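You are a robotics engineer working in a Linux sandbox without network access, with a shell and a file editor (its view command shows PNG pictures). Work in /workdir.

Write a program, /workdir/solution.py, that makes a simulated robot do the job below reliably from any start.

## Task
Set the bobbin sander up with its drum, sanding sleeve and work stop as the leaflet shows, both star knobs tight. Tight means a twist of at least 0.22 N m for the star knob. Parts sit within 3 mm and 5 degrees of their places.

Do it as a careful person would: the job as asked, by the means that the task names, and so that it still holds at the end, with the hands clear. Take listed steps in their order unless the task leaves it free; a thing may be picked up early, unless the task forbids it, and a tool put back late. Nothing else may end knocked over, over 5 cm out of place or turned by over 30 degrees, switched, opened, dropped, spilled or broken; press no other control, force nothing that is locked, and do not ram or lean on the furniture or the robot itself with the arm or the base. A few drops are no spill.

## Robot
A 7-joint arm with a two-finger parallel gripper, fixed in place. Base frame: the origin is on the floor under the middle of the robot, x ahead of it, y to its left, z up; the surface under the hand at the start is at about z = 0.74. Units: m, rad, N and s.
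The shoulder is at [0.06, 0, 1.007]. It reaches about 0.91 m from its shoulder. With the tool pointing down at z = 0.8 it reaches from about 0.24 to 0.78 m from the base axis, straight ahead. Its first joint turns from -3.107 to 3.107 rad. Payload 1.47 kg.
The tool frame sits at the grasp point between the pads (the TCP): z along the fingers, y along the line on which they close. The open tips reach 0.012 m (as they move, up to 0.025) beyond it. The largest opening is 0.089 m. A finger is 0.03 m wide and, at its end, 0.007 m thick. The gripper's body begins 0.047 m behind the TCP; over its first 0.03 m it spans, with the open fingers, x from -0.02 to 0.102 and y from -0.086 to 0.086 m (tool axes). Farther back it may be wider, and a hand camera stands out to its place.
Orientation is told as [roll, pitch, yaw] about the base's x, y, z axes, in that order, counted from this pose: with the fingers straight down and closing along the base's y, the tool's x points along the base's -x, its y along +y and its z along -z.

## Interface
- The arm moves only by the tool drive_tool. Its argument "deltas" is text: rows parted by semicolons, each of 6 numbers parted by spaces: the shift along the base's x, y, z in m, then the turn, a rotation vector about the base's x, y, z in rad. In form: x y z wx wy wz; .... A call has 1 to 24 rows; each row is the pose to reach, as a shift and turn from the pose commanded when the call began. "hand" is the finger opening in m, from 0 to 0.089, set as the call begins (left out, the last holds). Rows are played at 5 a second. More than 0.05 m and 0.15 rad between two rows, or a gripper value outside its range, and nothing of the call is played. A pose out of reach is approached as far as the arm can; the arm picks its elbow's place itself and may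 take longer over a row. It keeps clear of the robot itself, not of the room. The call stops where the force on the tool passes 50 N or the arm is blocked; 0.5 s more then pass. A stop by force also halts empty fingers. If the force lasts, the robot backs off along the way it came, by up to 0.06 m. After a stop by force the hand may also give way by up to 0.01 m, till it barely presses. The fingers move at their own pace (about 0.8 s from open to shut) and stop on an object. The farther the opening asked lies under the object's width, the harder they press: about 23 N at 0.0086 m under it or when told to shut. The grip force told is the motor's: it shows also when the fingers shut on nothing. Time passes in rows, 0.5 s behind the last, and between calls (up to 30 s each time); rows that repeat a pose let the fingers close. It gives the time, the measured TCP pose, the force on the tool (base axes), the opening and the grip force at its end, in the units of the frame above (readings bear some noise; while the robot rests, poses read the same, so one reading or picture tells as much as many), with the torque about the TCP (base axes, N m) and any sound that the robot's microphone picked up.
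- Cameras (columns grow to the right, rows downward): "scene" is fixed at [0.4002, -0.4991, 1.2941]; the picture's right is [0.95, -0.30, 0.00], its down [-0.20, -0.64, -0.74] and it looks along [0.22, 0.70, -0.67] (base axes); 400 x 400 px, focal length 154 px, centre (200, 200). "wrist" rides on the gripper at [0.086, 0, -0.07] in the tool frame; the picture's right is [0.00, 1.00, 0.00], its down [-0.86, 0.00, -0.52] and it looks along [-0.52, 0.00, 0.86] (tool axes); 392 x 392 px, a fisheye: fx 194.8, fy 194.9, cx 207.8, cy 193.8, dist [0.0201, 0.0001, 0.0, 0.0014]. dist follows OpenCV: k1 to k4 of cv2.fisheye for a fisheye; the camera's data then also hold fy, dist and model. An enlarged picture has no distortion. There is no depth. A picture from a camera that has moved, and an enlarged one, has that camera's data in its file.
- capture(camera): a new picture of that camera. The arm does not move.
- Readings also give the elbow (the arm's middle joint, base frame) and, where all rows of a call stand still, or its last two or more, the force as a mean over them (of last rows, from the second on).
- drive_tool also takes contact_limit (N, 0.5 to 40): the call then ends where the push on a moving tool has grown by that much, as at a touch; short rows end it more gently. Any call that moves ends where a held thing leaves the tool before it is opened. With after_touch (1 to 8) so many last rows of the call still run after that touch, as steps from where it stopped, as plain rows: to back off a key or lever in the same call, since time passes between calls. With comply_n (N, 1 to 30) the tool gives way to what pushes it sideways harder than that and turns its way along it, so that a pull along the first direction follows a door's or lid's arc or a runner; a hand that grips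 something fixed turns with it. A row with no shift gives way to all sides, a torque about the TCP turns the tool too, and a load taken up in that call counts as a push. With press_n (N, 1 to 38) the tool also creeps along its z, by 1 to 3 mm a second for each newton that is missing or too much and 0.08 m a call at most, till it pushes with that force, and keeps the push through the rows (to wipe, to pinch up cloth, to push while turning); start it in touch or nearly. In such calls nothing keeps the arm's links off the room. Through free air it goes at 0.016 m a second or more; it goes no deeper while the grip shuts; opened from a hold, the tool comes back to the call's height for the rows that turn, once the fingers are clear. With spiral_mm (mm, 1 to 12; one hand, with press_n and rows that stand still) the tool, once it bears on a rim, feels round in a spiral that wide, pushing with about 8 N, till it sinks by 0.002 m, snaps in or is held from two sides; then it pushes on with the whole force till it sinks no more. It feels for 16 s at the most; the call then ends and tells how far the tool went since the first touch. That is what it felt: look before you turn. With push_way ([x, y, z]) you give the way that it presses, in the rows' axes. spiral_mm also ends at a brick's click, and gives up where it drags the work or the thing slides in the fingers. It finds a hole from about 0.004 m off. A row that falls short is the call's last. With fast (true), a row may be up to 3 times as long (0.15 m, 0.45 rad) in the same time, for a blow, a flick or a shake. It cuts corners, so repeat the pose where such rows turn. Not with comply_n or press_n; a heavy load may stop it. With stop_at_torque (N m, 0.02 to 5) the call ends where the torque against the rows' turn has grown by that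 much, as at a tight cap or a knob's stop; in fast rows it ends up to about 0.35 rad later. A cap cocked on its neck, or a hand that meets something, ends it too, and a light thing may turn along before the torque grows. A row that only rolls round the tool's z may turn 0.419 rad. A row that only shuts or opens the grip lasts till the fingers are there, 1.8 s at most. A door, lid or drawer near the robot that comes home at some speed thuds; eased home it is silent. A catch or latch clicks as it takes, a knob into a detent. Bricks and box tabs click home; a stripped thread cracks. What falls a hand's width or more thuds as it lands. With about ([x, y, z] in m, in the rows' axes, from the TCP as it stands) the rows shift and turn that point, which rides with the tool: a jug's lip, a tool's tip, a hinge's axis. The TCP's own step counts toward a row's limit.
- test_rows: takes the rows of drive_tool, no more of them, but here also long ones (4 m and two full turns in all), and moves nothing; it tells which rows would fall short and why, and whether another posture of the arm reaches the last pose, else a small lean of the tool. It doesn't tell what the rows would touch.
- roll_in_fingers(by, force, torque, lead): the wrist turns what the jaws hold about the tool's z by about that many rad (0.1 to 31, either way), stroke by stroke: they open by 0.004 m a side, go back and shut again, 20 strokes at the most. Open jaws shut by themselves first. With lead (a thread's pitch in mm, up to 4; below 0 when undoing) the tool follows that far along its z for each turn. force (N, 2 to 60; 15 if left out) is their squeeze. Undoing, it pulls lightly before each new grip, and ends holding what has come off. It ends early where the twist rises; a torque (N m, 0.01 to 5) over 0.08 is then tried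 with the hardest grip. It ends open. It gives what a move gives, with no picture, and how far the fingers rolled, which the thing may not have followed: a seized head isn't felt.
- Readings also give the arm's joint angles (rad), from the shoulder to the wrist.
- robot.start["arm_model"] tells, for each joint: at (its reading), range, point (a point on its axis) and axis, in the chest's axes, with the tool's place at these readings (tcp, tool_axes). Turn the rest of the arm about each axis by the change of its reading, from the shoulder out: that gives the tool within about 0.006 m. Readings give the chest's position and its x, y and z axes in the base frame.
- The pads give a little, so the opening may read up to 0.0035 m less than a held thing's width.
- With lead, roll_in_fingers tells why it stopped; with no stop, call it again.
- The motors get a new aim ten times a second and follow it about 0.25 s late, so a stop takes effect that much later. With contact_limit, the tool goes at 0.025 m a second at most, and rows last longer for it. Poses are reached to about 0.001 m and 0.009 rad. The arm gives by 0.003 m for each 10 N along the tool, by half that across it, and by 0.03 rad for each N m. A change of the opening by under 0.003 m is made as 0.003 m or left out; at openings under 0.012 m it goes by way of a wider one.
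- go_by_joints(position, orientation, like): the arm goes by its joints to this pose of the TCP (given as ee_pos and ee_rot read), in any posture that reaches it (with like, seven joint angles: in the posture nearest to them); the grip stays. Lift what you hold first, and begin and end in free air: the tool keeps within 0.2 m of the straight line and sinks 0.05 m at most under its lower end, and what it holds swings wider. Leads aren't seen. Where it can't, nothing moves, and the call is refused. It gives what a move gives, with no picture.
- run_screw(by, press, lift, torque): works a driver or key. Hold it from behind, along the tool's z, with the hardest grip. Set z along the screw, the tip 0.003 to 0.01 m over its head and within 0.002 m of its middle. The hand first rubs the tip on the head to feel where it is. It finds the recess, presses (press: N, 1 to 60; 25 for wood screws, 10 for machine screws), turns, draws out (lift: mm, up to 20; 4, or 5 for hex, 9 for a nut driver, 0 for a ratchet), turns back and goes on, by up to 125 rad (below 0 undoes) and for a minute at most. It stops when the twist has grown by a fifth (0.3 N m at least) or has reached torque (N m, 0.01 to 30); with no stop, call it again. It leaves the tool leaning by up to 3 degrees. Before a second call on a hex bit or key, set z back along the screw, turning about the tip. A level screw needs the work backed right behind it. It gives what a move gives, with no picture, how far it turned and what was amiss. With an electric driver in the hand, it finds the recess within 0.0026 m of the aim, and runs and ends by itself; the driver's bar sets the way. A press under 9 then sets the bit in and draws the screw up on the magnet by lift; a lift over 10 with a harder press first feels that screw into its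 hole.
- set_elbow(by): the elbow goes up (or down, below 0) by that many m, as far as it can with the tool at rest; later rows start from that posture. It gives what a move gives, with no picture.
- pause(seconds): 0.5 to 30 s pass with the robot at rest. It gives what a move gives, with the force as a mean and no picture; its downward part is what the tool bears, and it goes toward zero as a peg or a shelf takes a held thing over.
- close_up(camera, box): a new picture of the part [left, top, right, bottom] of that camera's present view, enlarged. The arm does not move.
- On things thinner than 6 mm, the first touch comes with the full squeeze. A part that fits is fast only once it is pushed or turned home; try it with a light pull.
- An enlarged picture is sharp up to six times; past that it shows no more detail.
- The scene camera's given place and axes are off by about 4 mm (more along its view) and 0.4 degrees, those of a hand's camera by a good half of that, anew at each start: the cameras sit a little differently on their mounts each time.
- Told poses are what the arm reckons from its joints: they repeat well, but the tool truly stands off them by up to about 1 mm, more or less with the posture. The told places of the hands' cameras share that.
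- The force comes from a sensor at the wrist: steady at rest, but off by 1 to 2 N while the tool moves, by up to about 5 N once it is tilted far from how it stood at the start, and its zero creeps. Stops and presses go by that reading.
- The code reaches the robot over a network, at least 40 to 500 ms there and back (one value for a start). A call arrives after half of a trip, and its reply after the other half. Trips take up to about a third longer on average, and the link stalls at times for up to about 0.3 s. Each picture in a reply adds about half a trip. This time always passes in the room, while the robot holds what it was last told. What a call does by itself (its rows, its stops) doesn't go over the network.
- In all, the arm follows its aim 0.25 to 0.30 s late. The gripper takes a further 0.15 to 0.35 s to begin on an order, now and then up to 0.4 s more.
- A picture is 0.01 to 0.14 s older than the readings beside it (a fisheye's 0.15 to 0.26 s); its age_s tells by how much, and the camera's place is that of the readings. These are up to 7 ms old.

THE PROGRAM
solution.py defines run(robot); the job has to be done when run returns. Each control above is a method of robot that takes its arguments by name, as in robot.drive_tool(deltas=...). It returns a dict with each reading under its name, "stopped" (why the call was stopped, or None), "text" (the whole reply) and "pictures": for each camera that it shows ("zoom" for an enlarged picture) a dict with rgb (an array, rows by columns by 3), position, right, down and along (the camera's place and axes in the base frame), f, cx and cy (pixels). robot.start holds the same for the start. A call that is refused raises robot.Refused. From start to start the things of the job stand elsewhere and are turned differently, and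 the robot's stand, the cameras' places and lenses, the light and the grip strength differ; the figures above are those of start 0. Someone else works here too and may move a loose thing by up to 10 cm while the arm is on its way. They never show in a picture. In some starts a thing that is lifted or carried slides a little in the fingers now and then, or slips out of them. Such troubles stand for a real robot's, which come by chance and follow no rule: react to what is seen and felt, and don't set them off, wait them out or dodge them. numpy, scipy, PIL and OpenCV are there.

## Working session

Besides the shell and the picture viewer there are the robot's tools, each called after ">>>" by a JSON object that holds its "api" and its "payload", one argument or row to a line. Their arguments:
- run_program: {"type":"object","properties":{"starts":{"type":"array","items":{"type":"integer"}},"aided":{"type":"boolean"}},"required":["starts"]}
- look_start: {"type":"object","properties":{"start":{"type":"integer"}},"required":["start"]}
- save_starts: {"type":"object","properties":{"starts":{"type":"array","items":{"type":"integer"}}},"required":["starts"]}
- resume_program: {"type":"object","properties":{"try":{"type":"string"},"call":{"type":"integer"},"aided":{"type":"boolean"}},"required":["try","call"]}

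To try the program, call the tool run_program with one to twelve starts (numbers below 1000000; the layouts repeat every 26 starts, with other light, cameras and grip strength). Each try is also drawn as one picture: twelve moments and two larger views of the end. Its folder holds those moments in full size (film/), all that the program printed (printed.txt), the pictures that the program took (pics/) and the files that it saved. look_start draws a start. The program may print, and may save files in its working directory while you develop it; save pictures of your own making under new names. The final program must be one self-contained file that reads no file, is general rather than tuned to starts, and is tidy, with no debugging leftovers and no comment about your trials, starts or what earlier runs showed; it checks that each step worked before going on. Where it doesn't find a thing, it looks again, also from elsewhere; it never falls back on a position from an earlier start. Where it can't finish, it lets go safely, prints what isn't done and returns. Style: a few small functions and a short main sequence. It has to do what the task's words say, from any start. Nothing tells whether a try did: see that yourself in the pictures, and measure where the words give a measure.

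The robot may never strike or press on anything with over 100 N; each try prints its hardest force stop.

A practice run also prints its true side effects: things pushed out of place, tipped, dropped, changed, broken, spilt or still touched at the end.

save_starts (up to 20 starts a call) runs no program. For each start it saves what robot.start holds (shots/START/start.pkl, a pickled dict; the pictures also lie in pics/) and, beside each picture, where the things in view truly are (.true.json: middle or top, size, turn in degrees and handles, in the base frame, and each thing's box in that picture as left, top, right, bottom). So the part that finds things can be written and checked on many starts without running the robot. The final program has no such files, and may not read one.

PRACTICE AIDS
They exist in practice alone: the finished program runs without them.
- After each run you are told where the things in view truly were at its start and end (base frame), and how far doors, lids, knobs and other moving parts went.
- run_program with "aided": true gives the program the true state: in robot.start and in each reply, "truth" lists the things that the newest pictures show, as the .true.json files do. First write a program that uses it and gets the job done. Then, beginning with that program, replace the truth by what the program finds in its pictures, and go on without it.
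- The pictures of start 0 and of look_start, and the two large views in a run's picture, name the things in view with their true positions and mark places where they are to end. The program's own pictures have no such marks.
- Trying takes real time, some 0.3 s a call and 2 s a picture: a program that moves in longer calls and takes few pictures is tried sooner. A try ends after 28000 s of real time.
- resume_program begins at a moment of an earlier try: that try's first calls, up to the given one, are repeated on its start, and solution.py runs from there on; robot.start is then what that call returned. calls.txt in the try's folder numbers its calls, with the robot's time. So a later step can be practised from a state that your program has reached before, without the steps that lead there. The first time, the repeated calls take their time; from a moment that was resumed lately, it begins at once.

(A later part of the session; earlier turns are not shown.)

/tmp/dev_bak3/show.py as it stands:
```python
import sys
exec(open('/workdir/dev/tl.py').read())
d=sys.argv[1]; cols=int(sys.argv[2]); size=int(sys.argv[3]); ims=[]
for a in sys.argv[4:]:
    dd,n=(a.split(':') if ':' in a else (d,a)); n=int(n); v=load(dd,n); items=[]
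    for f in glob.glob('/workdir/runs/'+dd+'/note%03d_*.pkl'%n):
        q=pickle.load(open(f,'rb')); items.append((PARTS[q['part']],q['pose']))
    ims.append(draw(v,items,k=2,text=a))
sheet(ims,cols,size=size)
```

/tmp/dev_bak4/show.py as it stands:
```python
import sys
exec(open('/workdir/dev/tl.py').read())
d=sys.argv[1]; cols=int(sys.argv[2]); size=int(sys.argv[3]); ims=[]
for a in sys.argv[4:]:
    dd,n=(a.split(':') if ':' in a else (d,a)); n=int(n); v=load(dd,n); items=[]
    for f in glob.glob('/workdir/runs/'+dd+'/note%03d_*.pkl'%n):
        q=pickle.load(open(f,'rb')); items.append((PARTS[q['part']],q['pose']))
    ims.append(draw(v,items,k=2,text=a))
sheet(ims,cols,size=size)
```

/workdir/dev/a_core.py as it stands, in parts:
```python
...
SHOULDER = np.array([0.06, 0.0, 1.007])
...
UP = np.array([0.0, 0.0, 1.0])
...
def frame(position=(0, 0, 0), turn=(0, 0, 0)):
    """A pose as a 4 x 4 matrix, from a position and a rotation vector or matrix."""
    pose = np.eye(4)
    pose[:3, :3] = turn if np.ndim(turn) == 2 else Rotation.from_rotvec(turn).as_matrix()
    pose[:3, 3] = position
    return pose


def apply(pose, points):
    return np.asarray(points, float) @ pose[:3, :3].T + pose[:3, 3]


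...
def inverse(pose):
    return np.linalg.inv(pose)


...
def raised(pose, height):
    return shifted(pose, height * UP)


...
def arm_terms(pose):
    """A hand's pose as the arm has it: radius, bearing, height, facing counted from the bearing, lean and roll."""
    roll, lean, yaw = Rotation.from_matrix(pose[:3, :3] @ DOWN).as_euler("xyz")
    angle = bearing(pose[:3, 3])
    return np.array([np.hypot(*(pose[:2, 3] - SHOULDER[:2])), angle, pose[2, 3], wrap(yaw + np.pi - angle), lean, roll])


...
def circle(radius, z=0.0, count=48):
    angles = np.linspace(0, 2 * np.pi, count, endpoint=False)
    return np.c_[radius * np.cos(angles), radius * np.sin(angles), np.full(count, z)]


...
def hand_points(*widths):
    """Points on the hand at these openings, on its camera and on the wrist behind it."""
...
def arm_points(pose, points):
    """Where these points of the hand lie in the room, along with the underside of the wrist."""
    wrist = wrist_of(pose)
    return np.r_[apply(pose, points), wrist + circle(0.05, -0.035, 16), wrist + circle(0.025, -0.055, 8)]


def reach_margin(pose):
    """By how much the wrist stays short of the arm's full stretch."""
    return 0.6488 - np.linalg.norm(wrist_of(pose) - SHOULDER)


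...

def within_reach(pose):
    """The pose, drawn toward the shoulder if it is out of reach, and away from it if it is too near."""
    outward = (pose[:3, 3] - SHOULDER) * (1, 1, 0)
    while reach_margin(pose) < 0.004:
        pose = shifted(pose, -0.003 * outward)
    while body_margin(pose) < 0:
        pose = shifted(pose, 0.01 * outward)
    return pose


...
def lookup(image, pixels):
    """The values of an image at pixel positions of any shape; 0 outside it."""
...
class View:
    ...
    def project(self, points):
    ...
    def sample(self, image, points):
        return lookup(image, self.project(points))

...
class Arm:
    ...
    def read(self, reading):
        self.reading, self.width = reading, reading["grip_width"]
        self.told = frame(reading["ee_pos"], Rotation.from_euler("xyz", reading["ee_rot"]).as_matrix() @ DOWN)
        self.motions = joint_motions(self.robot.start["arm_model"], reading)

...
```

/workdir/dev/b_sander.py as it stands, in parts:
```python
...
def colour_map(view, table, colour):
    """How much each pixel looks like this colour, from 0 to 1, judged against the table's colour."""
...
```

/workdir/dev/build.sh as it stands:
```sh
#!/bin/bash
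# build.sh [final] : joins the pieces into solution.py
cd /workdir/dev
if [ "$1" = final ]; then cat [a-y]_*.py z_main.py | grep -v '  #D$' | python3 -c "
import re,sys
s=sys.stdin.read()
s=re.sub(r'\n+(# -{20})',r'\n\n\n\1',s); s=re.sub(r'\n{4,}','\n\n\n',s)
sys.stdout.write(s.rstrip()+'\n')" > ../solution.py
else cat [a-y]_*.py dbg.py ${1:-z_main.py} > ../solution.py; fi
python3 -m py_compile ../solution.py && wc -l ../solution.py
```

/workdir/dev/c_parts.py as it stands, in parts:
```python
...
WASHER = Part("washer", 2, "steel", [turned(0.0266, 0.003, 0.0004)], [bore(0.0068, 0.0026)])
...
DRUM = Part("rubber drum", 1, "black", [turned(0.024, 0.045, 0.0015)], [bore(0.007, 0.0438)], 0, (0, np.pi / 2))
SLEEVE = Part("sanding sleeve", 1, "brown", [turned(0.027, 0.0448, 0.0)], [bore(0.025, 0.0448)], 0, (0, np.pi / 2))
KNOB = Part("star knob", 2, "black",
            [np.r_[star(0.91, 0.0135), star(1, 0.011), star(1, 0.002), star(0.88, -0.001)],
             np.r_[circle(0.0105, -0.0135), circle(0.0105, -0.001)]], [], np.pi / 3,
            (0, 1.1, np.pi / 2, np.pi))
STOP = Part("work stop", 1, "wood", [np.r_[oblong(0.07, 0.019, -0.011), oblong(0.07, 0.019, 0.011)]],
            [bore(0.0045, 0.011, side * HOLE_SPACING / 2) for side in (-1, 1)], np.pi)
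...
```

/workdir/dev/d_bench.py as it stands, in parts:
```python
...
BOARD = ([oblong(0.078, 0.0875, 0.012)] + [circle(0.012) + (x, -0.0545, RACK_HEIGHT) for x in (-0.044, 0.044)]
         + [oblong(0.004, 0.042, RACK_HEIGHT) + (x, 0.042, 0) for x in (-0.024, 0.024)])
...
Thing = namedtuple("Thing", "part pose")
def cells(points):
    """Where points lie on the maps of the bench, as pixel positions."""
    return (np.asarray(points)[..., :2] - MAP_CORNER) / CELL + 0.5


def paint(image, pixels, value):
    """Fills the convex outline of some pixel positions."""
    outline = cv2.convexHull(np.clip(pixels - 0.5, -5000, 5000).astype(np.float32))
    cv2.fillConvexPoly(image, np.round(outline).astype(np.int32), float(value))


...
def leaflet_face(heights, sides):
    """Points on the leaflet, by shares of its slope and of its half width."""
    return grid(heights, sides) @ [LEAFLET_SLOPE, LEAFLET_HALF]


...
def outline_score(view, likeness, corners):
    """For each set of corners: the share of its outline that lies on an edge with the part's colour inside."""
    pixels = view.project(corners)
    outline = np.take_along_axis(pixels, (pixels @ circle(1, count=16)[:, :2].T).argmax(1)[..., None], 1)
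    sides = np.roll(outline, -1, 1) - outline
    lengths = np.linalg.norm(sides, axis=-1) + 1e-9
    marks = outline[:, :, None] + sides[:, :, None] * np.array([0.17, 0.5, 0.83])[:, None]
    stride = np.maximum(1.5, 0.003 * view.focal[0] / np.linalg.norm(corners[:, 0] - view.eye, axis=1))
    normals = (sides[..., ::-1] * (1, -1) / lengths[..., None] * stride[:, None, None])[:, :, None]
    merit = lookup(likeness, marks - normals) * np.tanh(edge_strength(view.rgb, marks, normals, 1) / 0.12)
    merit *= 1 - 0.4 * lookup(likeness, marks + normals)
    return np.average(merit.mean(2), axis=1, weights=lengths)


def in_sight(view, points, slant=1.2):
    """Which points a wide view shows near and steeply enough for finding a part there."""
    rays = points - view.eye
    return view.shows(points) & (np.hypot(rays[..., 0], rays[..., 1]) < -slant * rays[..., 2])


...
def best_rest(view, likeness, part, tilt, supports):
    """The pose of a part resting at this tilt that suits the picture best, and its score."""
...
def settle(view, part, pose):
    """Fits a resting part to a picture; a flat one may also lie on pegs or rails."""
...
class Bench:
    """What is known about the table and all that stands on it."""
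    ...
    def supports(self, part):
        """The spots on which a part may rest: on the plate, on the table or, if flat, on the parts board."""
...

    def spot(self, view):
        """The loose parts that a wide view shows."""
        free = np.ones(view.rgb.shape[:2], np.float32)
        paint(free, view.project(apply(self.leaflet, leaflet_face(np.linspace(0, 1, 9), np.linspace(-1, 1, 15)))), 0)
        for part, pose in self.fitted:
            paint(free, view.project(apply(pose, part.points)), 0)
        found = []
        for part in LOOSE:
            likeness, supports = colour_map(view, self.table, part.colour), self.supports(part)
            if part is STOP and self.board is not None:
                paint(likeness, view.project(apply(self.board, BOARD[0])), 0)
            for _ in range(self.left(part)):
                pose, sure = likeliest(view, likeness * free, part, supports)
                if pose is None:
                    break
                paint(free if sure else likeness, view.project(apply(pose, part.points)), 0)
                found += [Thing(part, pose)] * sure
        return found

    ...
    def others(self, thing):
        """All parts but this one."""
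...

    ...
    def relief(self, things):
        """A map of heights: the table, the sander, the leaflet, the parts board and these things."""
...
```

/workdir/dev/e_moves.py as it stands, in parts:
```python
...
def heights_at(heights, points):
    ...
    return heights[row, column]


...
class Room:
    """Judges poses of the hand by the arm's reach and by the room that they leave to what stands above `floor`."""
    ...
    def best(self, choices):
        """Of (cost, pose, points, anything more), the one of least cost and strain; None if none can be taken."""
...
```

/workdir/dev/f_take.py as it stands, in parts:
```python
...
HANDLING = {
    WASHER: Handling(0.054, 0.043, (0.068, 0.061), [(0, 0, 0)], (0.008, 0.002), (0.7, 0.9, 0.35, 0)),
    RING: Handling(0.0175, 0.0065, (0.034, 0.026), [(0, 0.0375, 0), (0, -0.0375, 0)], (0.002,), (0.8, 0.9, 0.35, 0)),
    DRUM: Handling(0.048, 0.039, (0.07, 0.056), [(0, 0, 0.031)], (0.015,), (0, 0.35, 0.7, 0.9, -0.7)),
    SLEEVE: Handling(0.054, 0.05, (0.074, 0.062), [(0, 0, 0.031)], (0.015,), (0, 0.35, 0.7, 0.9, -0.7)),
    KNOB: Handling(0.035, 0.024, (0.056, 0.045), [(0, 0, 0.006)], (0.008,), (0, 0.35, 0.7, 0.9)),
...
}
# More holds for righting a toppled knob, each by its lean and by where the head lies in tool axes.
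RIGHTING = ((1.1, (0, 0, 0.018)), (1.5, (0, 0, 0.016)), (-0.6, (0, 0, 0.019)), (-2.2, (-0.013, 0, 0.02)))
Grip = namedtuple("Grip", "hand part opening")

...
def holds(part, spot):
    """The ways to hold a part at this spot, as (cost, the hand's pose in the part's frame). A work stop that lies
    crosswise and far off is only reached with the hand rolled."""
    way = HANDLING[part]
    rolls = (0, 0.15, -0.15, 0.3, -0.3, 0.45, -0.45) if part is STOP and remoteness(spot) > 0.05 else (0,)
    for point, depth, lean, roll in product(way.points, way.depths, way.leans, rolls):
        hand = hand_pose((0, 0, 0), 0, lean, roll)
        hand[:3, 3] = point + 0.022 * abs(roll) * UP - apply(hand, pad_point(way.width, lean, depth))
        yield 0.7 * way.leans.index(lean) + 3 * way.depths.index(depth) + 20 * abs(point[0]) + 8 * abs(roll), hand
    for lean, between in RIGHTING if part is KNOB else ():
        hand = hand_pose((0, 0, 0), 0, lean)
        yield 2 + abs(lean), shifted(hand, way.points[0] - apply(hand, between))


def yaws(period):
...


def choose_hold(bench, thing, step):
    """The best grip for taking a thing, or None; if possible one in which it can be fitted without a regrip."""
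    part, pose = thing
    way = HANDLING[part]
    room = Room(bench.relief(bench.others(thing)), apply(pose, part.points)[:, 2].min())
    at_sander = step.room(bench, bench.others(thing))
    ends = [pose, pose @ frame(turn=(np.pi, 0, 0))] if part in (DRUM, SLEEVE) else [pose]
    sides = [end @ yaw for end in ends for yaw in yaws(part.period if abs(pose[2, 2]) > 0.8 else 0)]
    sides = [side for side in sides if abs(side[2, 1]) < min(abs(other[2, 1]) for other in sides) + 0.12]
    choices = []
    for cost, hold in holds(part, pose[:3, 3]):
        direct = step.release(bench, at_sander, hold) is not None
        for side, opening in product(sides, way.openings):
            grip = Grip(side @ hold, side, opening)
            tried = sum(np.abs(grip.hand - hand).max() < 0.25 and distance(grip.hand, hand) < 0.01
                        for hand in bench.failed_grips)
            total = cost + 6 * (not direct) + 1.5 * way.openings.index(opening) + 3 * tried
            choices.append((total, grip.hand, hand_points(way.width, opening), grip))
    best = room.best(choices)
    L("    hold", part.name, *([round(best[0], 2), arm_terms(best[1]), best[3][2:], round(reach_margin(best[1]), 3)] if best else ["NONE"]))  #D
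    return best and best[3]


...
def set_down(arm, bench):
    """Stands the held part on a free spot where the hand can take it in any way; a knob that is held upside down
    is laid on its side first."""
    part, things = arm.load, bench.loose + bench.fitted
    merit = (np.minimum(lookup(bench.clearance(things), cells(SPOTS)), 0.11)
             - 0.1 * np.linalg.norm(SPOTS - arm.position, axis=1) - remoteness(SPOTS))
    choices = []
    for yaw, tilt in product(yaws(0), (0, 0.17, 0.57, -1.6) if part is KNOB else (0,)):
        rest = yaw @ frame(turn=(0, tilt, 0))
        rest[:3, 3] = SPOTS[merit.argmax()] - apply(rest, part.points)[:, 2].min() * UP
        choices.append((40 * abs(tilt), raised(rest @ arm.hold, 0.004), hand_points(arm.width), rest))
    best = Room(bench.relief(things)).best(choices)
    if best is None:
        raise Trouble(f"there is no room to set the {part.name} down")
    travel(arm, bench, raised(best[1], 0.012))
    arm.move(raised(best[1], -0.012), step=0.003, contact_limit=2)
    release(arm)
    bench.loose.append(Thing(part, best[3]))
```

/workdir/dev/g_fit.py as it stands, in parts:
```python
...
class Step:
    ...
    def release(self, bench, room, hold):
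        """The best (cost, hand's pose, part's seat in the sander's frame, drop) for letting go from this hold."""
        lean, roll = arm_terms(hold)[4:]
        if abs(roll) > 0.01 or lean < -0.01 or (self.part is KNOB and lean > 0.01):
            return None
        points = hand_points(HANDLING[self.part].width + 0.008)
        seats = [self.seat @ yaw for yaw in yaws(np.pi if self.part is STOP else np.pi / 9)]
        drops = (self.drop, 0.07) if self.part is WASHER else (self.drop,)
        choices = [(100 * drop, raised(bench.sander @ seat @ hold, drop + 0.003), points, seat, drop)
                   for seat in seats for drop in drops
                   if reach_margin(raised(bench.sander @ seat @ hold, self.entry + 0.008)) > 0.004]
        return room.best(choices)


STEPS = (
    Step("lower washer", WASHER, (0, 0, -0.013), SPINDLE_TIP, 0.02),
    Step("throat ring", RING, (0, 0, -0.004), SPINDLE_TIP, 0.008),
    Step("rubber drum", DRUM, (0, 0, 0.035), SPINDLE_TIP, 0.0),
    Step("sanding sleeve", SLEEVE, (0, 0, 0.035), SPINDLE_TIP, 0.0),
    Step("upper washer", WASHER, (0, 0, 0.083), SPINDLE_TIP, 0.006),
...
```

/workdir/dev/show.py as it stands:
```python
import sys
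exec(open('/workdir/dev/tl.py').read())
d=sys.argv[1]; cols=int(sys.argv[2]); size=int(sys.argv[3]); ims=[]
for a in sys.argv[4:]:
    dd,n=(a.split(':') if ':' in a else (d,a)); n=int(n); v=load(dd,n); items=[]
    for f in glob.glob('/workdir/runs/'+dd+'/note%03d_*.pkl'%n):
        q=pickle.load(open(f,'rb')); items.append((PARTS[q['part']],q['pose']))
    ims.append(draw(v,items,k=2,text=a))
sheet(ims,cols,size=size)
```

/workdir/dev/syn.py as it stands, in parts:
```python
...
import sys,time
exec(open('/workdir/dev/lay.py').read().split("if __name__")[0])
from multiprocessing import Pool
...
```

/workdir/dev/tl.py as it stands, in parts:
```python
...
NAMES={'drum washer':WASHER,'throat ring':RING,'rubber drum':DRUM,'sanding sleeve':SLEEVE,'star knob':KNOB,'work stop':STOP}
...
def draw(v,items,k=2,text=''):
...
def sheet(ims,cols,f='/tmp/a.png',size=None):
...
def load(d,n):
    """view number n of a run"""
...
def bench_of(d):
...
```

```bash
cd /workdir && cat > /tmp/an6.py <<'EOF'
exec(open('/workdir/dev/syn.py').read().split("if __name__")[0].replace('.read().split("',".read().split('if __na'+'me__')[0]#").replace('#if __name__")[0])',')')) if 0 else None
exec(open('/workdir/dev/lay.py').read().split("if __name__")[0])
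d=pickle.load(open('/workdir/runs/037_start1015/data.pkl','rb'))
B=Bench.__new__(Bench)
B.table,B.sander,B.top,B.leaflet,B.loose=d['table'],d['S'],d['top'].astype(np.float32),d['leaflet'],[]
B.board,B.failed_grips=d.get('board'),[]
B.fitted=[Thing(s.part,B.sander@s.seat) for s in STEPS[:2]]
n=pickle.load(open('/workdir/runs/037_start1015/note163_close.pkl','rb'))
thing=Thing(DRUM,n['pose']); B.loose=[thing]
print('S',B.sander[:3,3],np.degrees(np.arctan2(B.sander[1,0],B.sander[0,0])),'in S',np.round(inverse(B.sander)@thing.pose,3))
part,pose=thing; way=HANDLING[part]
room = Room(B.relief(B.others(thing)), apply(pose, part.points)[:, 2].min())
ends = [pose, pose @ frame(turn=(np.pi, 0, 0))]
sides = [end @ yaw for end in ends for yaw in yaws(0)]
sides = [side for side in sides if abs(side[2, 1]) < min(abs(other[2, 1]) for other in sides) + 0.12]
for cost,hold in holds(part,pose[:3,3]):
    for side in sides:
        hand=side@hold
        if hand[2,2]>-0.55: continue
        t=arm_terms(hand)
        pts=arm_points(hand,hand_points(way.width,0.056))
        h=pts[:,2]-heights_at(room.tight,pts)
        print(round(cost,1),np.round(t,3),'reach',round(reach_margin(hand),4),'head',round(h.min(),4),np.round(apply(inverse(hand),pts[h.argmin()]),3))
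EOF
sed -i 1d /tmp/an6.py; python3 /tmp/an6.py
```

```text
S [0.4912 0.436  0.766 ] 44.97805401093191 in S [[ 0.    -0.994 -0.107  0.036]
 [ 0.001 -0.107  0.994 -0.108]
 [-1.    -0.     0.001  0.024]
 [ 0.     0.     0.     1.   ]]
1.4 [ 0.647  0.691  0.795  1.772 -0.87   0.   ] reach 0.086 head -0.0521 [ 0.025 -0.03  -0.06 ]
1.4 [ 0.67   0.562  0.795 -1.241 -0.872 -0.   ] reach -0.0358 head 0.0021 [0.016 0.024 0.023]
2.1 [ 0.647  0.689  0.795  1.774 -0.67   0.   ] reach 0.0902 head -0.0356 [ 0.025 -0.023 -0.067]
2.1 [ 0.67   0.564  0.794 -1.242 -0.672 -0.   ] reach -0.013 head 0.0006 [ 0.016 -0.024  0.023]
2.8 [ 0.647  0.691  0.795 -1.37   0.87  -0.   ] reach 0.086 head -0.0521 [-0.025  0.03  -0.06 ]
2.8 [0.67  0.562 0.795 1.901 0.872 0.   ] reach -0.0358 head 0.0021 [-0.016 -0.024  0.023]
```

```bash
cd /workdir && awk '/#396 /{f=1} f' runs/037_start1039/log.txt | grep -E "TROUBLE|NOTE work|hold |close |drag|STEP|spot work|capture" | cut -c1-160 | head -40; cat dev/tl.py
```

```text
  #396 capture
    NOTE work stop [0.736, -0.015, 0.751] tilt 180
    NOTE work stop [0.736, -0.015, 0.751] tilt 180
  #401 capture
  #405 capture
  #410 capture
  #415 capture
  #419 capture
  #423 capture
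  #429 capture
TROUBLE no work stop is seen
  #431 capture
  #433 capture
    NOTE work stop [0.736, -0.015, 0.751] tilt 180
    NOTE work stop [0.736, -0.015, 0.751] tilt 180
  #438 capture
  #442 capture
  #448 capture
  #453 capture
  #457 capture
  #462 capture
  #467 capture
TROUBLE no work stop is seen
  #469 capture
  #471 capture
    NOTE work stop [0.736, -0.015, 0.751] tilt 180
    NOTE work stop [0.736, -0.015, 0.751] tilt 180
  #476 capture
  #480 capture
  #486 capture
  #490 capture
  #494 capture
  #499 capture
  #504 capture
TROUBLE no work stop is seen
  #506 capture
  #508 capture
    NOTE work stop [0.736, -0.015, 0.751] tilt 180
    NOTE work stop [0.736, -0.015, 0.751] tilt 180
  #513 capture
import pickle,glob,json,os,re,time
from PIL import Image, ImageDraw
_src=''.join(open('/workdir/dev/'+f).read() for f in sorted(os.listdir('/workdir/dev')) if re.match(r'[a-y]_.*\.py$',f))
exec(compile(_src,'src','exec'))
np.set_printoptions(precision=2,suppress=True,linewidth=200)
CAMT=None
def loadpic(f):
    p=json.load(open(f[:-4]+'.json')); p['rgb']=np.array(Image.open(f).convert('RGB')); return p
def runviews(d):
    """views of a run in order, with readings and truth"""
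    fs=[f for f in sorted(glob.glob(d+'/pics/*.png'),key=lambda f:int(os.path.basename(f).split('_')[0])) if not os.path.basename(f).startswith('000')]
    ps=sorted(glob.glob(d+'/pic*.pkl'),key=lambda f:int(re.findall(r'(\d+)\.pkl',f)[0])); data=pickle.load(open(d+'/data.pkl','rb')); out={}
    assert len(fs)==len(ps),(len(fs),len(ps))
    for f,p in zip(fs,ps):
        q=pickle.load(open(p,'rb')); r=q['reading']
        H=frame(r['ee_pos'],Rotation.from_euler('xyz',r['ee_rot']).as_matrix()@DOWN)
        v=View(loadpic(f),data['mount'],H,r['grip_width']); v.truth=q['truth']; v.file=f; v.call=int(re.findall(r'(\d+)\.pkl',p)[0])
        out[int(os.path.basename(f).split('_')[0])]=v
    return out,data
NAMES={'drum washer':WASHER,'throat ring':RING,'rubber drum':DRUM,'sanding sleeve':SLEEVE,'star knob':KNOB,'work stop':STOP}
def tpose(t): return frame(t['centre'],np.radians(t['yaw']+(90 if t['name']=='work stop' else 0))*UP)
def draw(v,items,k=2,text=''):
    im=Image.fromarray(v.rgb.astype(np.uint8)).resize((len(v.rgb)*k,)*2,Image.BICUBIC); D=ImageDraw.Draw(im)
    for part,pose,*c in items:
        p,n=contour(v,part,pose)
        for u in v.project(apply(pose,p))*k: D.rectangle([u[0]-.5,u[1]-.5,u[0]+.5,u[1]+.5],fill=c[0] if c else (0,255,0))
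    D.text((2,2),text,fill=(255,255,0)); return im
def sheet(ims,cols,f='/tmp/a.png',size=None):
    if size: ims=[i.resize((size,size),Image.LANCZOS) for i in ims]
    w=ims[0].size[0]; M=Image.new('RGB',(w*cols,w*((len(ims)+cols-1)//cols)))
    for i,im in enumerate(ims): M.paste(im,(i%cols*w,i//cols*w))
    M.save(f)
def tilt(T): return np.degrees(T[:2,2])
def hand_from(p):
    axes=np.array([p['right'],p['down'],p['along']]).T
    cam=frame([0.086,0,-0.07],Rotation.from_matrix(np.array([[0,1,0],[-0.857,0,-0.515],[-0.515,0,0.857]]).T).as_matrix())
    return frame(p['position'],Rotation.from_matrix(axes).as_matrix())@inverse(cam)
def views006(s):
    d=f'/workdir/runs/006_start{s}'; data=pickle.load(open(d+'/data.pkl','rb')); out=[]
    for f in sorted(glob.glob(d+'/pics/*_wrist.png'))[1:]:
        p=loadpic(f); v=View(p,data['mount'],hand_from(p),0.0887); v.file=f; out.append(v)
    return out,data

def heading(pose): return np.arctan2(-pose[0, 1], pose[1, 1])
def L(*a): pass
def D(*a,**k): pass
def load(d,n):
    """view number n of a run"""
    if not d.startswith('/'): d='/workdir/runs/'+d
    q=pickle.load(open(d+'/pic%03d.pkl'%n,'rb')); r=q['reading']; p=q['pic']; p['rgb']=cv2.imdecode(p['rgb'],1)
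    data=pickle.load(open(d+'/data.pkl','rb')) if os.path.exists(d+'/data.pkl') else dict(mount=np.eye(4))
    import types
    model=data.get('model') or pickle.load(open('/workdir/shots/0/start.pkl','rb'))['arm_model']
    arm=Arm(types.SimpleNamespace(start=dict(r,arm_model=model)))
    if q['camera']=='wrist': arm.errors=data['errors'] if 'errors' in data else np.r_[np.zeros(7),data['mount'][:3,3],Rotation.from_matrix(data['mount'][:3,:3]).as_rotvec()]
    v=View(p,arm); v.truth=q['truth']; v.data=data; v.reading=r
    return v
def bench_of(d):
    if not d.startswith('/'): d='/workdir/runs/'+d
    data=pickle.load(open(d+'/data.pkl','rb')); B=Bench.__new__(Bench)
    B.table,B.sander,B.top,B.leaflet,B.loose,B.fitted=data['table'],data['S'],data['top'].astype(np.float32),data['leaflet'],[],[]
    B.board,B.failed_grips=data.get('board'),[]
    return B
PARTS={p.name:p for p in LOOSE}
```

```bash
cd /workdir && python3 dev/show.py 037_start1039 3 440 401 405 410 415 419 423 && cat > /tmp/an7.py <<'EOF'
exec(open('/workdir/dev/tl.py').read())
L=print
B=bench_of('037_start1039'); B.fitted=[Thing(s.part,B.sander@s.seat) for s in STEPS[:6]]
p=np.array([0.736,-0.015,0.751])
print('top',lookup(B.top,cells(p)),'in S',apply(inverse(B.sander),p),'leaflet',B.leaflet[:3,3])
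for n in (401,405,410,415,419,423):
    v=load('037_start1039',n); print(n,in_sight(v,p),v.project(p),v.sample(colour_map(v,B.table,'wood'),p),[t['yaw'] for t in v.truth if t['name']=='work stop'])
EOF
python3 /tmp/an7.py
```

```text
top 1.0 in S [ 0.13  0.03 -0.02] leaflet [0.76 0.03 0.74]
401 True [280.1   64.85] 1.0 [179.0]
405 True [308.87 119.9 ] 1.0 [179.0]
410 True [ 70.64 147.07] 1.0 [179.0]
415 True [322.3  132.48] 1.0 [179.0]
419 True [191.13  98.13] 1.0 [179.0]
423 True [ 35.97 191.89] 1.0 [179.0]
```

View /tmp/a.png

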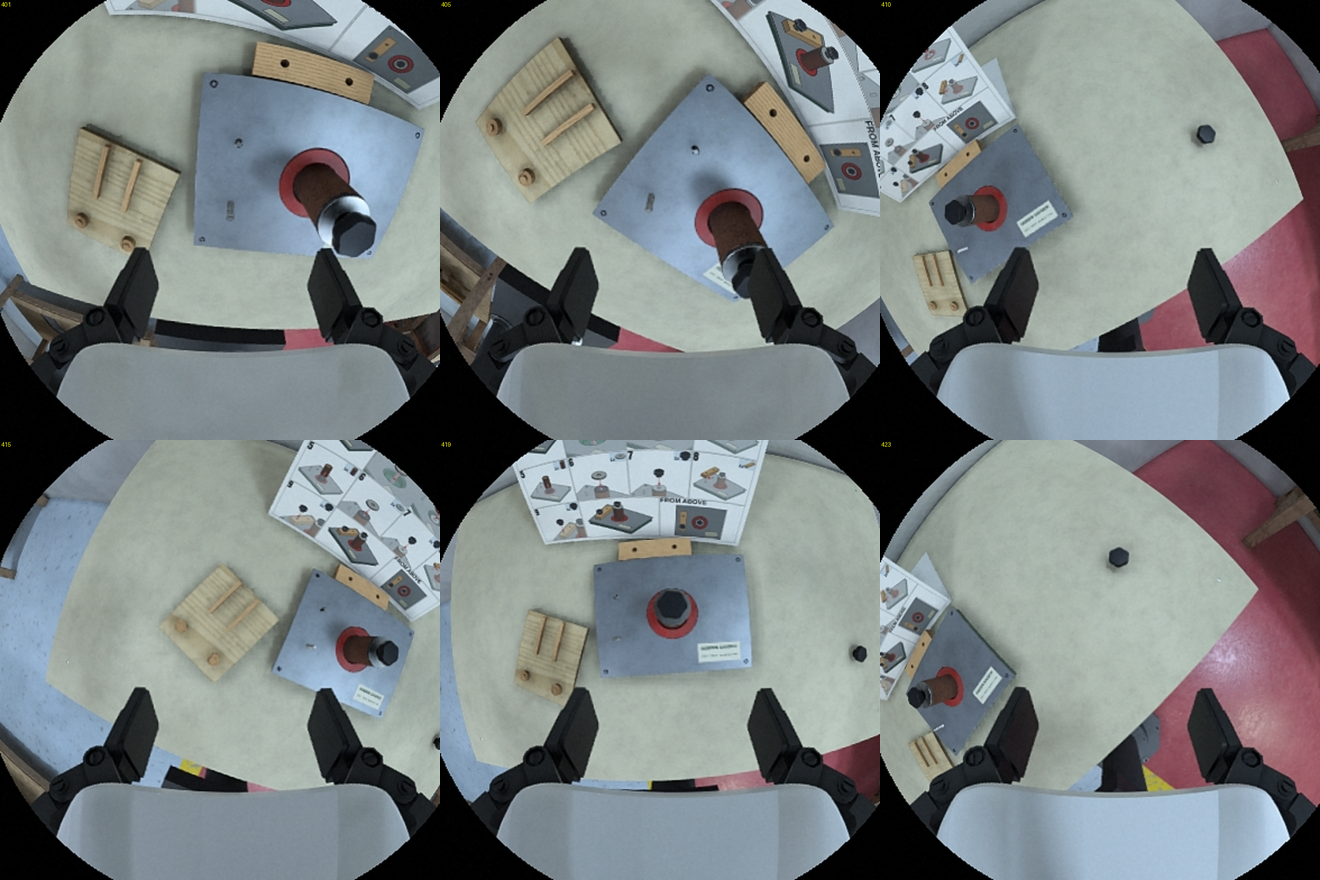

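```bash
cd /workdir && cat > /tmp/an7.py <<'EOF'
exec(open('/workdir/dev/tl.py').read())
L=print
B=bench_of('037_start1039'); B.fitted=[Thing(s.part,B.sander@s.seat) for s in STEPS[:6]]
true=frame([0.736,-0.015,0.751],np.radians(269)*UP)
ims=[]
for n in (401,405,419):
    view=load('037_start1039',n)
    free = np.ones(view.rgb.shape[:2], np.float32)
    paint(free, view.project(apply(B.leaflet, leaflet_face(np.linspace(0, 1, 9), np.linspace(-1, 1, 15)))), 0)
    like=colour_map(view,B.table,'wood'); paint(like, view.project(apply(B.board, BOARD[0])), 0)
    print(n,best_rest(view,like*free,STOP,0,B.supports(STOP))[1], outline_score(view,like*free,apply(true,STOP.points)[None]),outline_score(view,like,apply(true,STOP.points)[None]), settle(view,STOP,true)[1])
    ims+=[draw(view,[(STOP,true)]),Image.fromarray(np.dstack([like*255,like*free*255,(1-free)*80]).astype(np.uint8)).resize((784,784))]
sheet(ims,2,size=600) if 0 else sheet(ims[:4],2,size=600)
EOF
python3 /tmp/an7.py
```

```text
401 0.0 [0.06] [0.49] 0.9368874430656433
405 0.0 [0.08] [0.51] 0.6292080283164978
419 0.0 [0.09] [0.53] 0.5963231921195984
```

View /tmp/a.png

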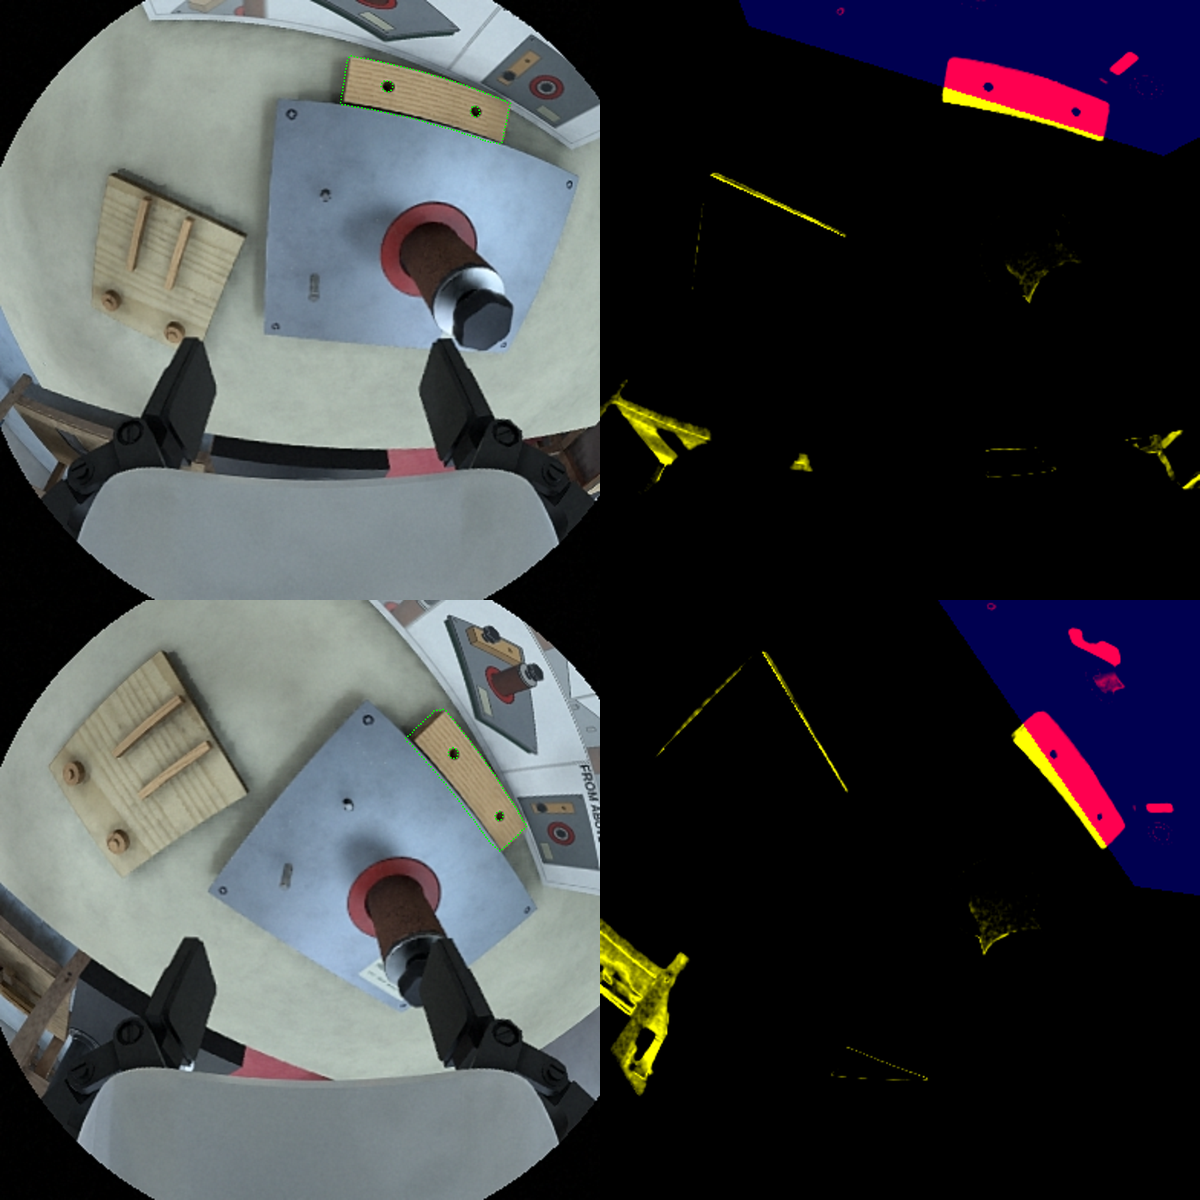

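```bash
cd /workdir && cp -r dev /tmp/dev_v2 && python3 - <<'EOF'
import re
def sub(f,a,b):
    s=open(f).read(); assert s.count(a)==1,(f,a,s.count(a)); open(f,'w').write(s.replace(a,b))
sub('dev/d_bench.py','''    pixels = view.project(corners)
    outline = np.take_along_axis(pixels, (pixels @ circle(1, count=16)[:, :2].T).argmax(1)[..., None], 1)
    sides = np.roll(outline, -1, 1) - outline
    lengths = np.linalg.norm(sides, axis=-1) + 1e-9
    marks = outline[:, :, None] + sides[:, :, None] * np.array([0.17, 0.5, 0.83])[:, None]
''','''    outmost = (view.project(corners) @ circle(1, count=16)[:, :2].T).argmax(1)
    starts = np.take_along_axis(corners, outmost[..., None], 1)
    marks = view.project(np.linspace(starts, np.roll(starts, -1, 1), 7, axis=2)[:, :, 1::2])
    sides = marks[:, :, -1] - marks[:, :, 0]
    lengths = np.linalg.norm(sides, axis=-1) + 1e-9
''')
sub('dev/d_bench.py','''        paint(free, view.project(apply(self.leaflet, leaflet_face(np.linspace(0, 1, 9), np.linspace(-1, 1, 15)))), 0)
''','''        for side in np.arange(-1, 1, 0.1):
            paint(free, view.project(apply(self.leaflet, leaflet_face(np.linspace(0.03, 1, 9), [side, side + 0.1]))), 0)
''')
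sub('dev/a_core.py','''def within_reach(pose):''','''def swing_margin(pose):
    """By how much the tool's axis stays off the posture in which four joints line up and a loaded arm swings."""
    return np.hypot(*(apply(pose, (0, 0, -0.785)) - SHOULDER)[:2]) - 0.12


def within_reach(pose):''')
sub('dev/g_fit.py','''        seats = [self.seat @ yaw for yaw in yaws(np.pi if self.part is STOP else np.pi / 9)]
        drops = (self.drop, 0.07) if self.part is WASHER else (self.drop,)
        choices = [(100 * drop, raised(bench.sander @ seat @ hold, drop + 0.003), points, seat, drop)
                   for seat in seats for drop in drops
                   if reach_margin(raised(bench.sander @ seat @ hold, self.entry + 0.008)) > 0.004]
        return room.best(choices)
''','''        choices = []
        for yaw in yaws(np.pi if self.part is STOP else np.pi / 9):
            hand = bench.sander @ self.seat @ yaw @ hold
            if reach_margin(raised(hand, self.entry + 0.008)) > 0.004 and swing_margin(hand) > 0:
                choices += [(100 * drop, raised(hand, drop + 0.003), points, self.seat @ yaw, drop)
                            for drop in ((self.drop, 0.07) if self.part is WASHER else (self.drop,))]
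        return room.best(choices)
''')
sub('dev/f_take.py','''# More holds for righting a toppled knob, each by its lean and by where the head lies in tool axes.
RIGHTING = ((1.1, (0, 0, 0.018)), (1.5, (0, 0, 0.016)), (-0.6, (0, 0, 0.019)), (-2.2, (-0.013, 0, 0.02)))
''','''# More holds for toppled parts, each by its lean and by where the point to grip then lies in tool axes.
RIGHTING = {KNOB: ((1.1, (0, 0, 0.018)), (1.5, (0, 0, 0.016)), (-0.6, (0, 0, 0.019)), (-2.2, (-0.013, 0, 0.02))),
            DRUM: ((1.5, (0.031, 0, 0.01)),), SLEEVE: ((1.5, (0.031, 0, 0.01)),)}
''')
sub('dev/f_take.py','for lean, between in RIGHTING if part is KNOB else ():','for lean, between in RIGHTING.get(part, ()):')
sub('dev/f_take.py','''    """Stands the held part on a free spot where the hand can take it in any way; a knob that is held upside down
    is laid on its side first."""''','''    """Stands the held part on a free spot where the hand can take it in any way; if the hold does not allow that,
    the part is laid on its side."""''')
sub('dev/f_take.py','(0, 0.17, 0.57, -1.6) if part is KNOB else (0,))','(0, 0.17, 0.57, -1.6) if part is KNOB else part.tilts)')
EOF
dev/build.sh && sed -i 's/^    paint(free, view.project(apply(B.leaflet.*/    for side in np.arange(-1, 1, 0.1): paint(free, view.project(apply(B.leaflet, leaflet_face(np.linspace(0.03, 1, 9), [side, side + 0.1]))), 0)/' /tmp/an7.py && python3 /tmp/an7.py
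cat > /tmp/reg.py <<'EOF'
import sys
src=open('/workdir/dev/tl.py').read()
if sys.argv[1]=='old': src=src.replace('/workdir/dev','/tmp/dev_v2')
exec(src)
from multiprocessing import Pool
def one(d):
    out=[]
    if not os.path.exists(d+'/data.pkl'): return out
    ns=sorted(int(os.path.basename(f)[3:-4]) for f in glob.glob(d+'/pic*.pkl'))
    B=bench_of(d); k=0
    for n in ns[7:]:
        v=load(d,n)
        if v.dist is None or not v.truth or v.width<0.085: continue
        k+=1
        if k>7: break
        B.loose=[];B.fitted=[Thing(s.part,B.sander@s.seat) for s in STEPS if any(NAMES.get(t['name']) is s.part and np.linalg.norm(t['centre']-(B.sander@s.seat)[:3,3])<0.01 for t in v.truth)]
        t0=time.process_time(); seen=B.spot(v); dt=time.process_time()-t0
        ts=[t for t in v.truth if t['name'] in NAMES]
        good=sum(any(NAMES[t['name']] is s.part and np.linalg.norm(t['centre']-s.pose[:3,3])<0.012 for t in ts) for s in seen)
        out.append((os.path.basename(d),n,good,len(seen)-good,dt,[(s.part.name,np.round(s.pose[:3,3],3).tolist()) for s in seen if not any(NAMES[t['name']] is s.part and np.linalg.norm(t['centre']-s.pose[:3,3])<0.012 for t in ts)]))
    return out
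with Pool(os.cpu_count()) as P: R=sum(P.map(one,sorted(glob.glob('/workdir/runs/037_*')+glob.glob('/workdir/runs/028_*')+glob.glob('/workdir/runs/025_*'))),[])
pickle.dump(R,open('/tmp/reg_%s.pkl'%sys.argv[1],'wb'))
print(len(R),'good',sum(r[2] for r in R),'bad',sum(r[3] for r in R),'time',np.mean([r[4] for r in R]))
for r in R:
    if r[3]: print(r)
EOF
export OMP_NUM_THREADS=1 OPENBLAS_NUM_THREADS=1; nproc; time python3 /tmp/reg.py old; time python3 /tmp/reg.py new
```

```text
1555 ../solution.py
401 0.7405596608107069 [0.87] [0.94] 0.9368874430656433
405 0.5612454389295878 [0.44] [0.58] 0.6292080283164978
419 0.49777348239609515 [0.42] [0.54] 0.5963231921195984
1
119 good 345 bad 43 time 1.4832324725042019
('028_start0', 35, 5, 2, 1.6677649149999993, [('washer', [0.468, 0.418, 0.745]), ('washer', [0.492, 0.323, 0.755])])
('028_start11', 36, 4, 2, 1.8302149300000004, [('washer', [0.548, 0.465, 0.755]), ('washer', [0.583, 0.553, 0.749])])
('028_start11', 40, 4, 1, 1.3973661319999984, [('washer', [0.586, 0.545, 0.753])])
('028_start14', 29, 5, 1, 4.695285747, [('washer', [0.488, 0.251, 0.749])])
('028_start14', 33, 5, 1, 3.9841390410000006, [('throat ring', [0.554, 0.327, 0.753])])
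('028_start14', 37, 3, 1, 1.2178311279999985, [('washer', [0.444, 0.312, 0.749])])
('028_start16', 30, 5, 1, 2.930178323, [('washer', [0.652, 0.325, 0.743])])
('028_start16', 34, 5, 2, 1.7522848469999985, [('washer', [0.654, 0.399, 0.749]), ('washer', [0.648, 0.306, 0.753])])
('028_start16', 81, 1, 1, 1.052847466000003, [('washer', [0.649, 0.399, 0.755])])
('028_start16', 115, 1, 1, 0.9684546420000011, [('washer', [0.649, 0.401, 0.753])])
('028_start17', 29, 4, 1, 2.1599509090000026, [('throat ring', [0.217, 0.59, 0.751])])
('028_start17', 33, 6, 1, 1.245073039000001, [('washer', [0.125, 0.529, 0.753])])
('028_start18', 33, 6, 2, 2.294566866000004, [('washer', [0.539, 0.376, 0.755]), ('washer', [0.561, 0.293, 0.747])])
('028_start19', 35, 6, 2, 3.1093740039999958, [('washer', [0.123, 0.624, 0.743]), ('washer', [0.213, 0.587, 0.749])])
('028_start9', 34, 6, 1, 2.3395603210000004, [('washer', [0.415, 0.438, 0.744])])
('028_start9', 38, 4, 1, 1.3581009610000052, [('washer', [0.42, 0.428, 0.743])])
('037_start1015', 30, 5, 1, 1.6969330330000005, [('washer', [0.258, 0.554, 0.755])])
('037_start1015', 34, 6, 2, 2.066857395999996, [('washer', [0.179, 0.606, 0.745]), ('washer', [0.255, 0.555, 0.743])])
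('037_start1031', 30, 5, 2, 2.4931916970000003, [('throat ring', [0.22, 0.586, 0.753]), ('washer', [0.188, 0.488, 0.743])])
('037_start1031', 36, 3, 2, 1.5623225419999969, [('work stop', [0.511, 0.107, 0.751]), ('washer', [0.132, 0.525, 0.743])])
('037_start1039', 31, 4, 1, 3.478175565000001, [('washer', [0.474, 0.222, 0.757])])
('037_start1039', 34, 5, 1, 2.290815741000003, [('washer', [0.504, 0.312, 0.745])])
('037_start1081', 35, 4, 3, 3.6761955070000027, [('sanding sleeve', [0.674, 0.21, 0.767]), ('washer', [0.191, 0.591, 0.755]), ('washer', [0.121, 0.661, 0.743])])
('037_start1085', 35, 5, 3, 2.0542802520000123, [('throat ring', [0.21, 0.691, 0.757]), ('washer', [0.127, 0.618, 0.753]), ('washer', [0.211, 0.587, 0.749])])
('037_start1085', 39, 3, 1, 1.336222124999992, [('washer', [0.219, 0.582, 0.751])])
('037_start1093', 35, 6, 2, 1.0162835860000001, [('washer', [0.18, 0.604, 0.747]), ('washer', [0.255, 0.555, 0.743])])
('037_start1094', 30, 5, 1, 3.4962724159999965, [('washer', [0.489, 0.245, 0.745])])
('037_start1094', 74, 2, 1, 0.6028136219999993, [('throat ring', [0.579, 0.284, 0.758])])
('037_start31', 34, 6, 2, 1.9465885759999964, [('washer', [0.536, 0.338, 0.745]), ('washer', [0.558, 0.42, 0.753])])
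119 good 345 bad 44 time 1.640457277697479
('028_start0', 35, 5, 2, 2.0614337569999996, [('washer', [0.468, 0.418, 0.745]), ('washer', [0.492, 0.323, 0.755])])
('028_start11', 36, 4, 2, 2.2233501470000014, [('washer', [0.548, 0.465, 0.755]), ('washer', [0.583, 0.553, 0.749])])
('028_start11', 40, 4, 1, 1.1391350299999985, [('washer', [0.586, 0.545, 0.753])])
('028_start14', 29, 5, 1, 4.664153461, [('washer', [0.488, 0.251, 0.749])])
('028_start14', 33, 5, 1, 3.3807304019999993, [('throat ring', [0.554, 0.327, 0.753])])
('028_start14', 37, 3, 1, 1.183889679, [('washer', [0.444, 0.312, 0.749])])
('028_start16', 30, 5, 1, 3.3776556089999996, [('washer', [0.652, 0.325, 0.743])])
('028_start16', 34, 5, 2, 2.2004139830000007, [('washer', [0.648, 0.306, 0.753]), ('washer', [0.654, 0.399, 0.749])])
('028_start16', 81, 1, 1, 1.1274325820000008, [('washer', [0.649, 0.399, 0.755])])
('028_start16', 115, 1, 1, 1.0359045520000016, [('washer', [0.649, 0.401, 0.753])])
('028_start17', 29, 4, 1, 2.091269467, [('throat ring', [0.217, 0.59, 0.751])])
('028_start17', 33, 6, 1, 1.8649454930000005, [('washer', [0.125, 0.529, 0.753])])
('028_start18', 33, 6, 2, 2.3831142089999986, [('washer', [0.539, 0.376, 0.755]), ('washer', [0.561, 0.293, 0.747])])
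('028_start19', 35, 6, 2, 3.0968162550000002, [('washer', [0.123, 0.624, 0.743]), ('washer', [0.213, 0.587, 0.749])])
('028_start9', 34, 6, 1, 2.6921057899999994, [('washer', [0.415, 0.438, 0.744])])
('028_start9', 38, 4, 1, 1.434735382999996, [('washer', [0.42, 0.428, 0.743])])
('037_start1015', 30, 5, 1, 1.7975668229999968, [('washer', [0.258, 0.554, 0.755])])
('037_start1015', 34, 6, 2, 2.3407188010000013, [('washer', [0.179, 0.606, 0.745]), ('washer', [0.255, 0.555, 0.743])])
('037_start1031', 30, 5, 2, 2.403779141000001, [('throat ring', [0.22, 0.586, 0.753]), ('washer', [0.187, 0.487, 0.743])])
('037_start1031', 36, 3, 2, 1.4478261229999987, [('work stop', [0.511, 0.107, 0.751]), ('washer', [0.132, 0.525, 0.743])])
('037_start1039', 31, 4, 1, 3.6832828430000006, [('washer', [0.474, 0.222, 0.757])])
('037_start1039', 34, 5, 1, 2.440460979000008, [('washer', [0.504, 0.312, 0.745])])
('037_start1081', 35, 4, 3, 5.755626180999997, [('sanding sleeve', [0.674, 0.21, 0.767]), ('washer', [0.191, 0.591, 0.755]), ('washer', [0.121, 0.661, 0.743])])
('037_start1085', 35, 5, 3, 2.1325904040000125, [('throat ring', [0.21, 0.691, 0.757]), ('washer', [0.127, 0.618, 0.753]), ('washer', [0.211, 0.587, 0.749])])
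('037_start1085', 39, 3, 2, 1.3281777859999977, [('sanding sleeve', [0.611, 0.356, 0.785]), ('washer', [0.219, 0.582, 0.751])])
('037_start1093', 35, 6, 2, 1.438445301999991, [('washer', [0.18, 0.604, 0.747]), ('washer', [0.255, 0.555, 0.743])])
('037_start1094', 30, 5, 1, 3.6178345769999964, [('washer', [0.489, 0.242, 0.747])])
('037_start1094', 74, 2, 1, 0.758281781000008, [('throat ring', [0.579, 0.284, 0.758])])
('037_start31', 34, 6, 2, 2.1181176919999984, [('washer', [0.536, 0.338, 0.745]), ('washer', [0.558, 0.42, 0.753])])
real	1m33.640s
user	2m38.587s
sys	0m21.386s

real	1m44.929s
user	2m55.768s
sys	0m22.788s
```

```bash
cd /workdir && cat > /tmp/an8.py <<'EOF'
exec(open('/workdir/dev/tl.py').read())
L=print
ims=[]
for d,n in (('037_start1085',39),('037_start1031',36),('037_start1081',35)):
    B=bench_of(d); v=load(d,n); seen=B.spot(v)
    print([(t['name'],t['centre']) for t in v.truth if t['name'] in ('sanding sleeve','work stop')])
    ims.append(draw(v,seen))
sheet(ims,3,size=520)
EOF
python3 /tmp/an8.py | grep -E "sleeve|stop"
```

```text
    spot sanding sleeve [0.61 0.36 0.78] 1.0 0.61 0.54
[('sanding sleeve', [0.598, 0.359, 0.785]), ('work stop', [0.637, 0.08, 0.751])]
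    spot work stop [0.51 0.11 0.75] 1.0 0.65 0.61
[('sanding sleeve', [0.721, 0.181, 0.785]), ('work stop', [0.531, 0.097, 0.751])]
    spot work stop [0.62 0.39 0.75] 1.0 0.61 0.73
    spot sanding sleeve [0.66 0.22 0.78] 1.0 0.67 0.72
    spot sanding sleeve [0.67 0.21 0.77] -0.0 0.85 0.65
[('sanding sleeve', [0.657, 0.221, 0.785]), ('work stop', [0.618, 0.393, 0.751])]
```

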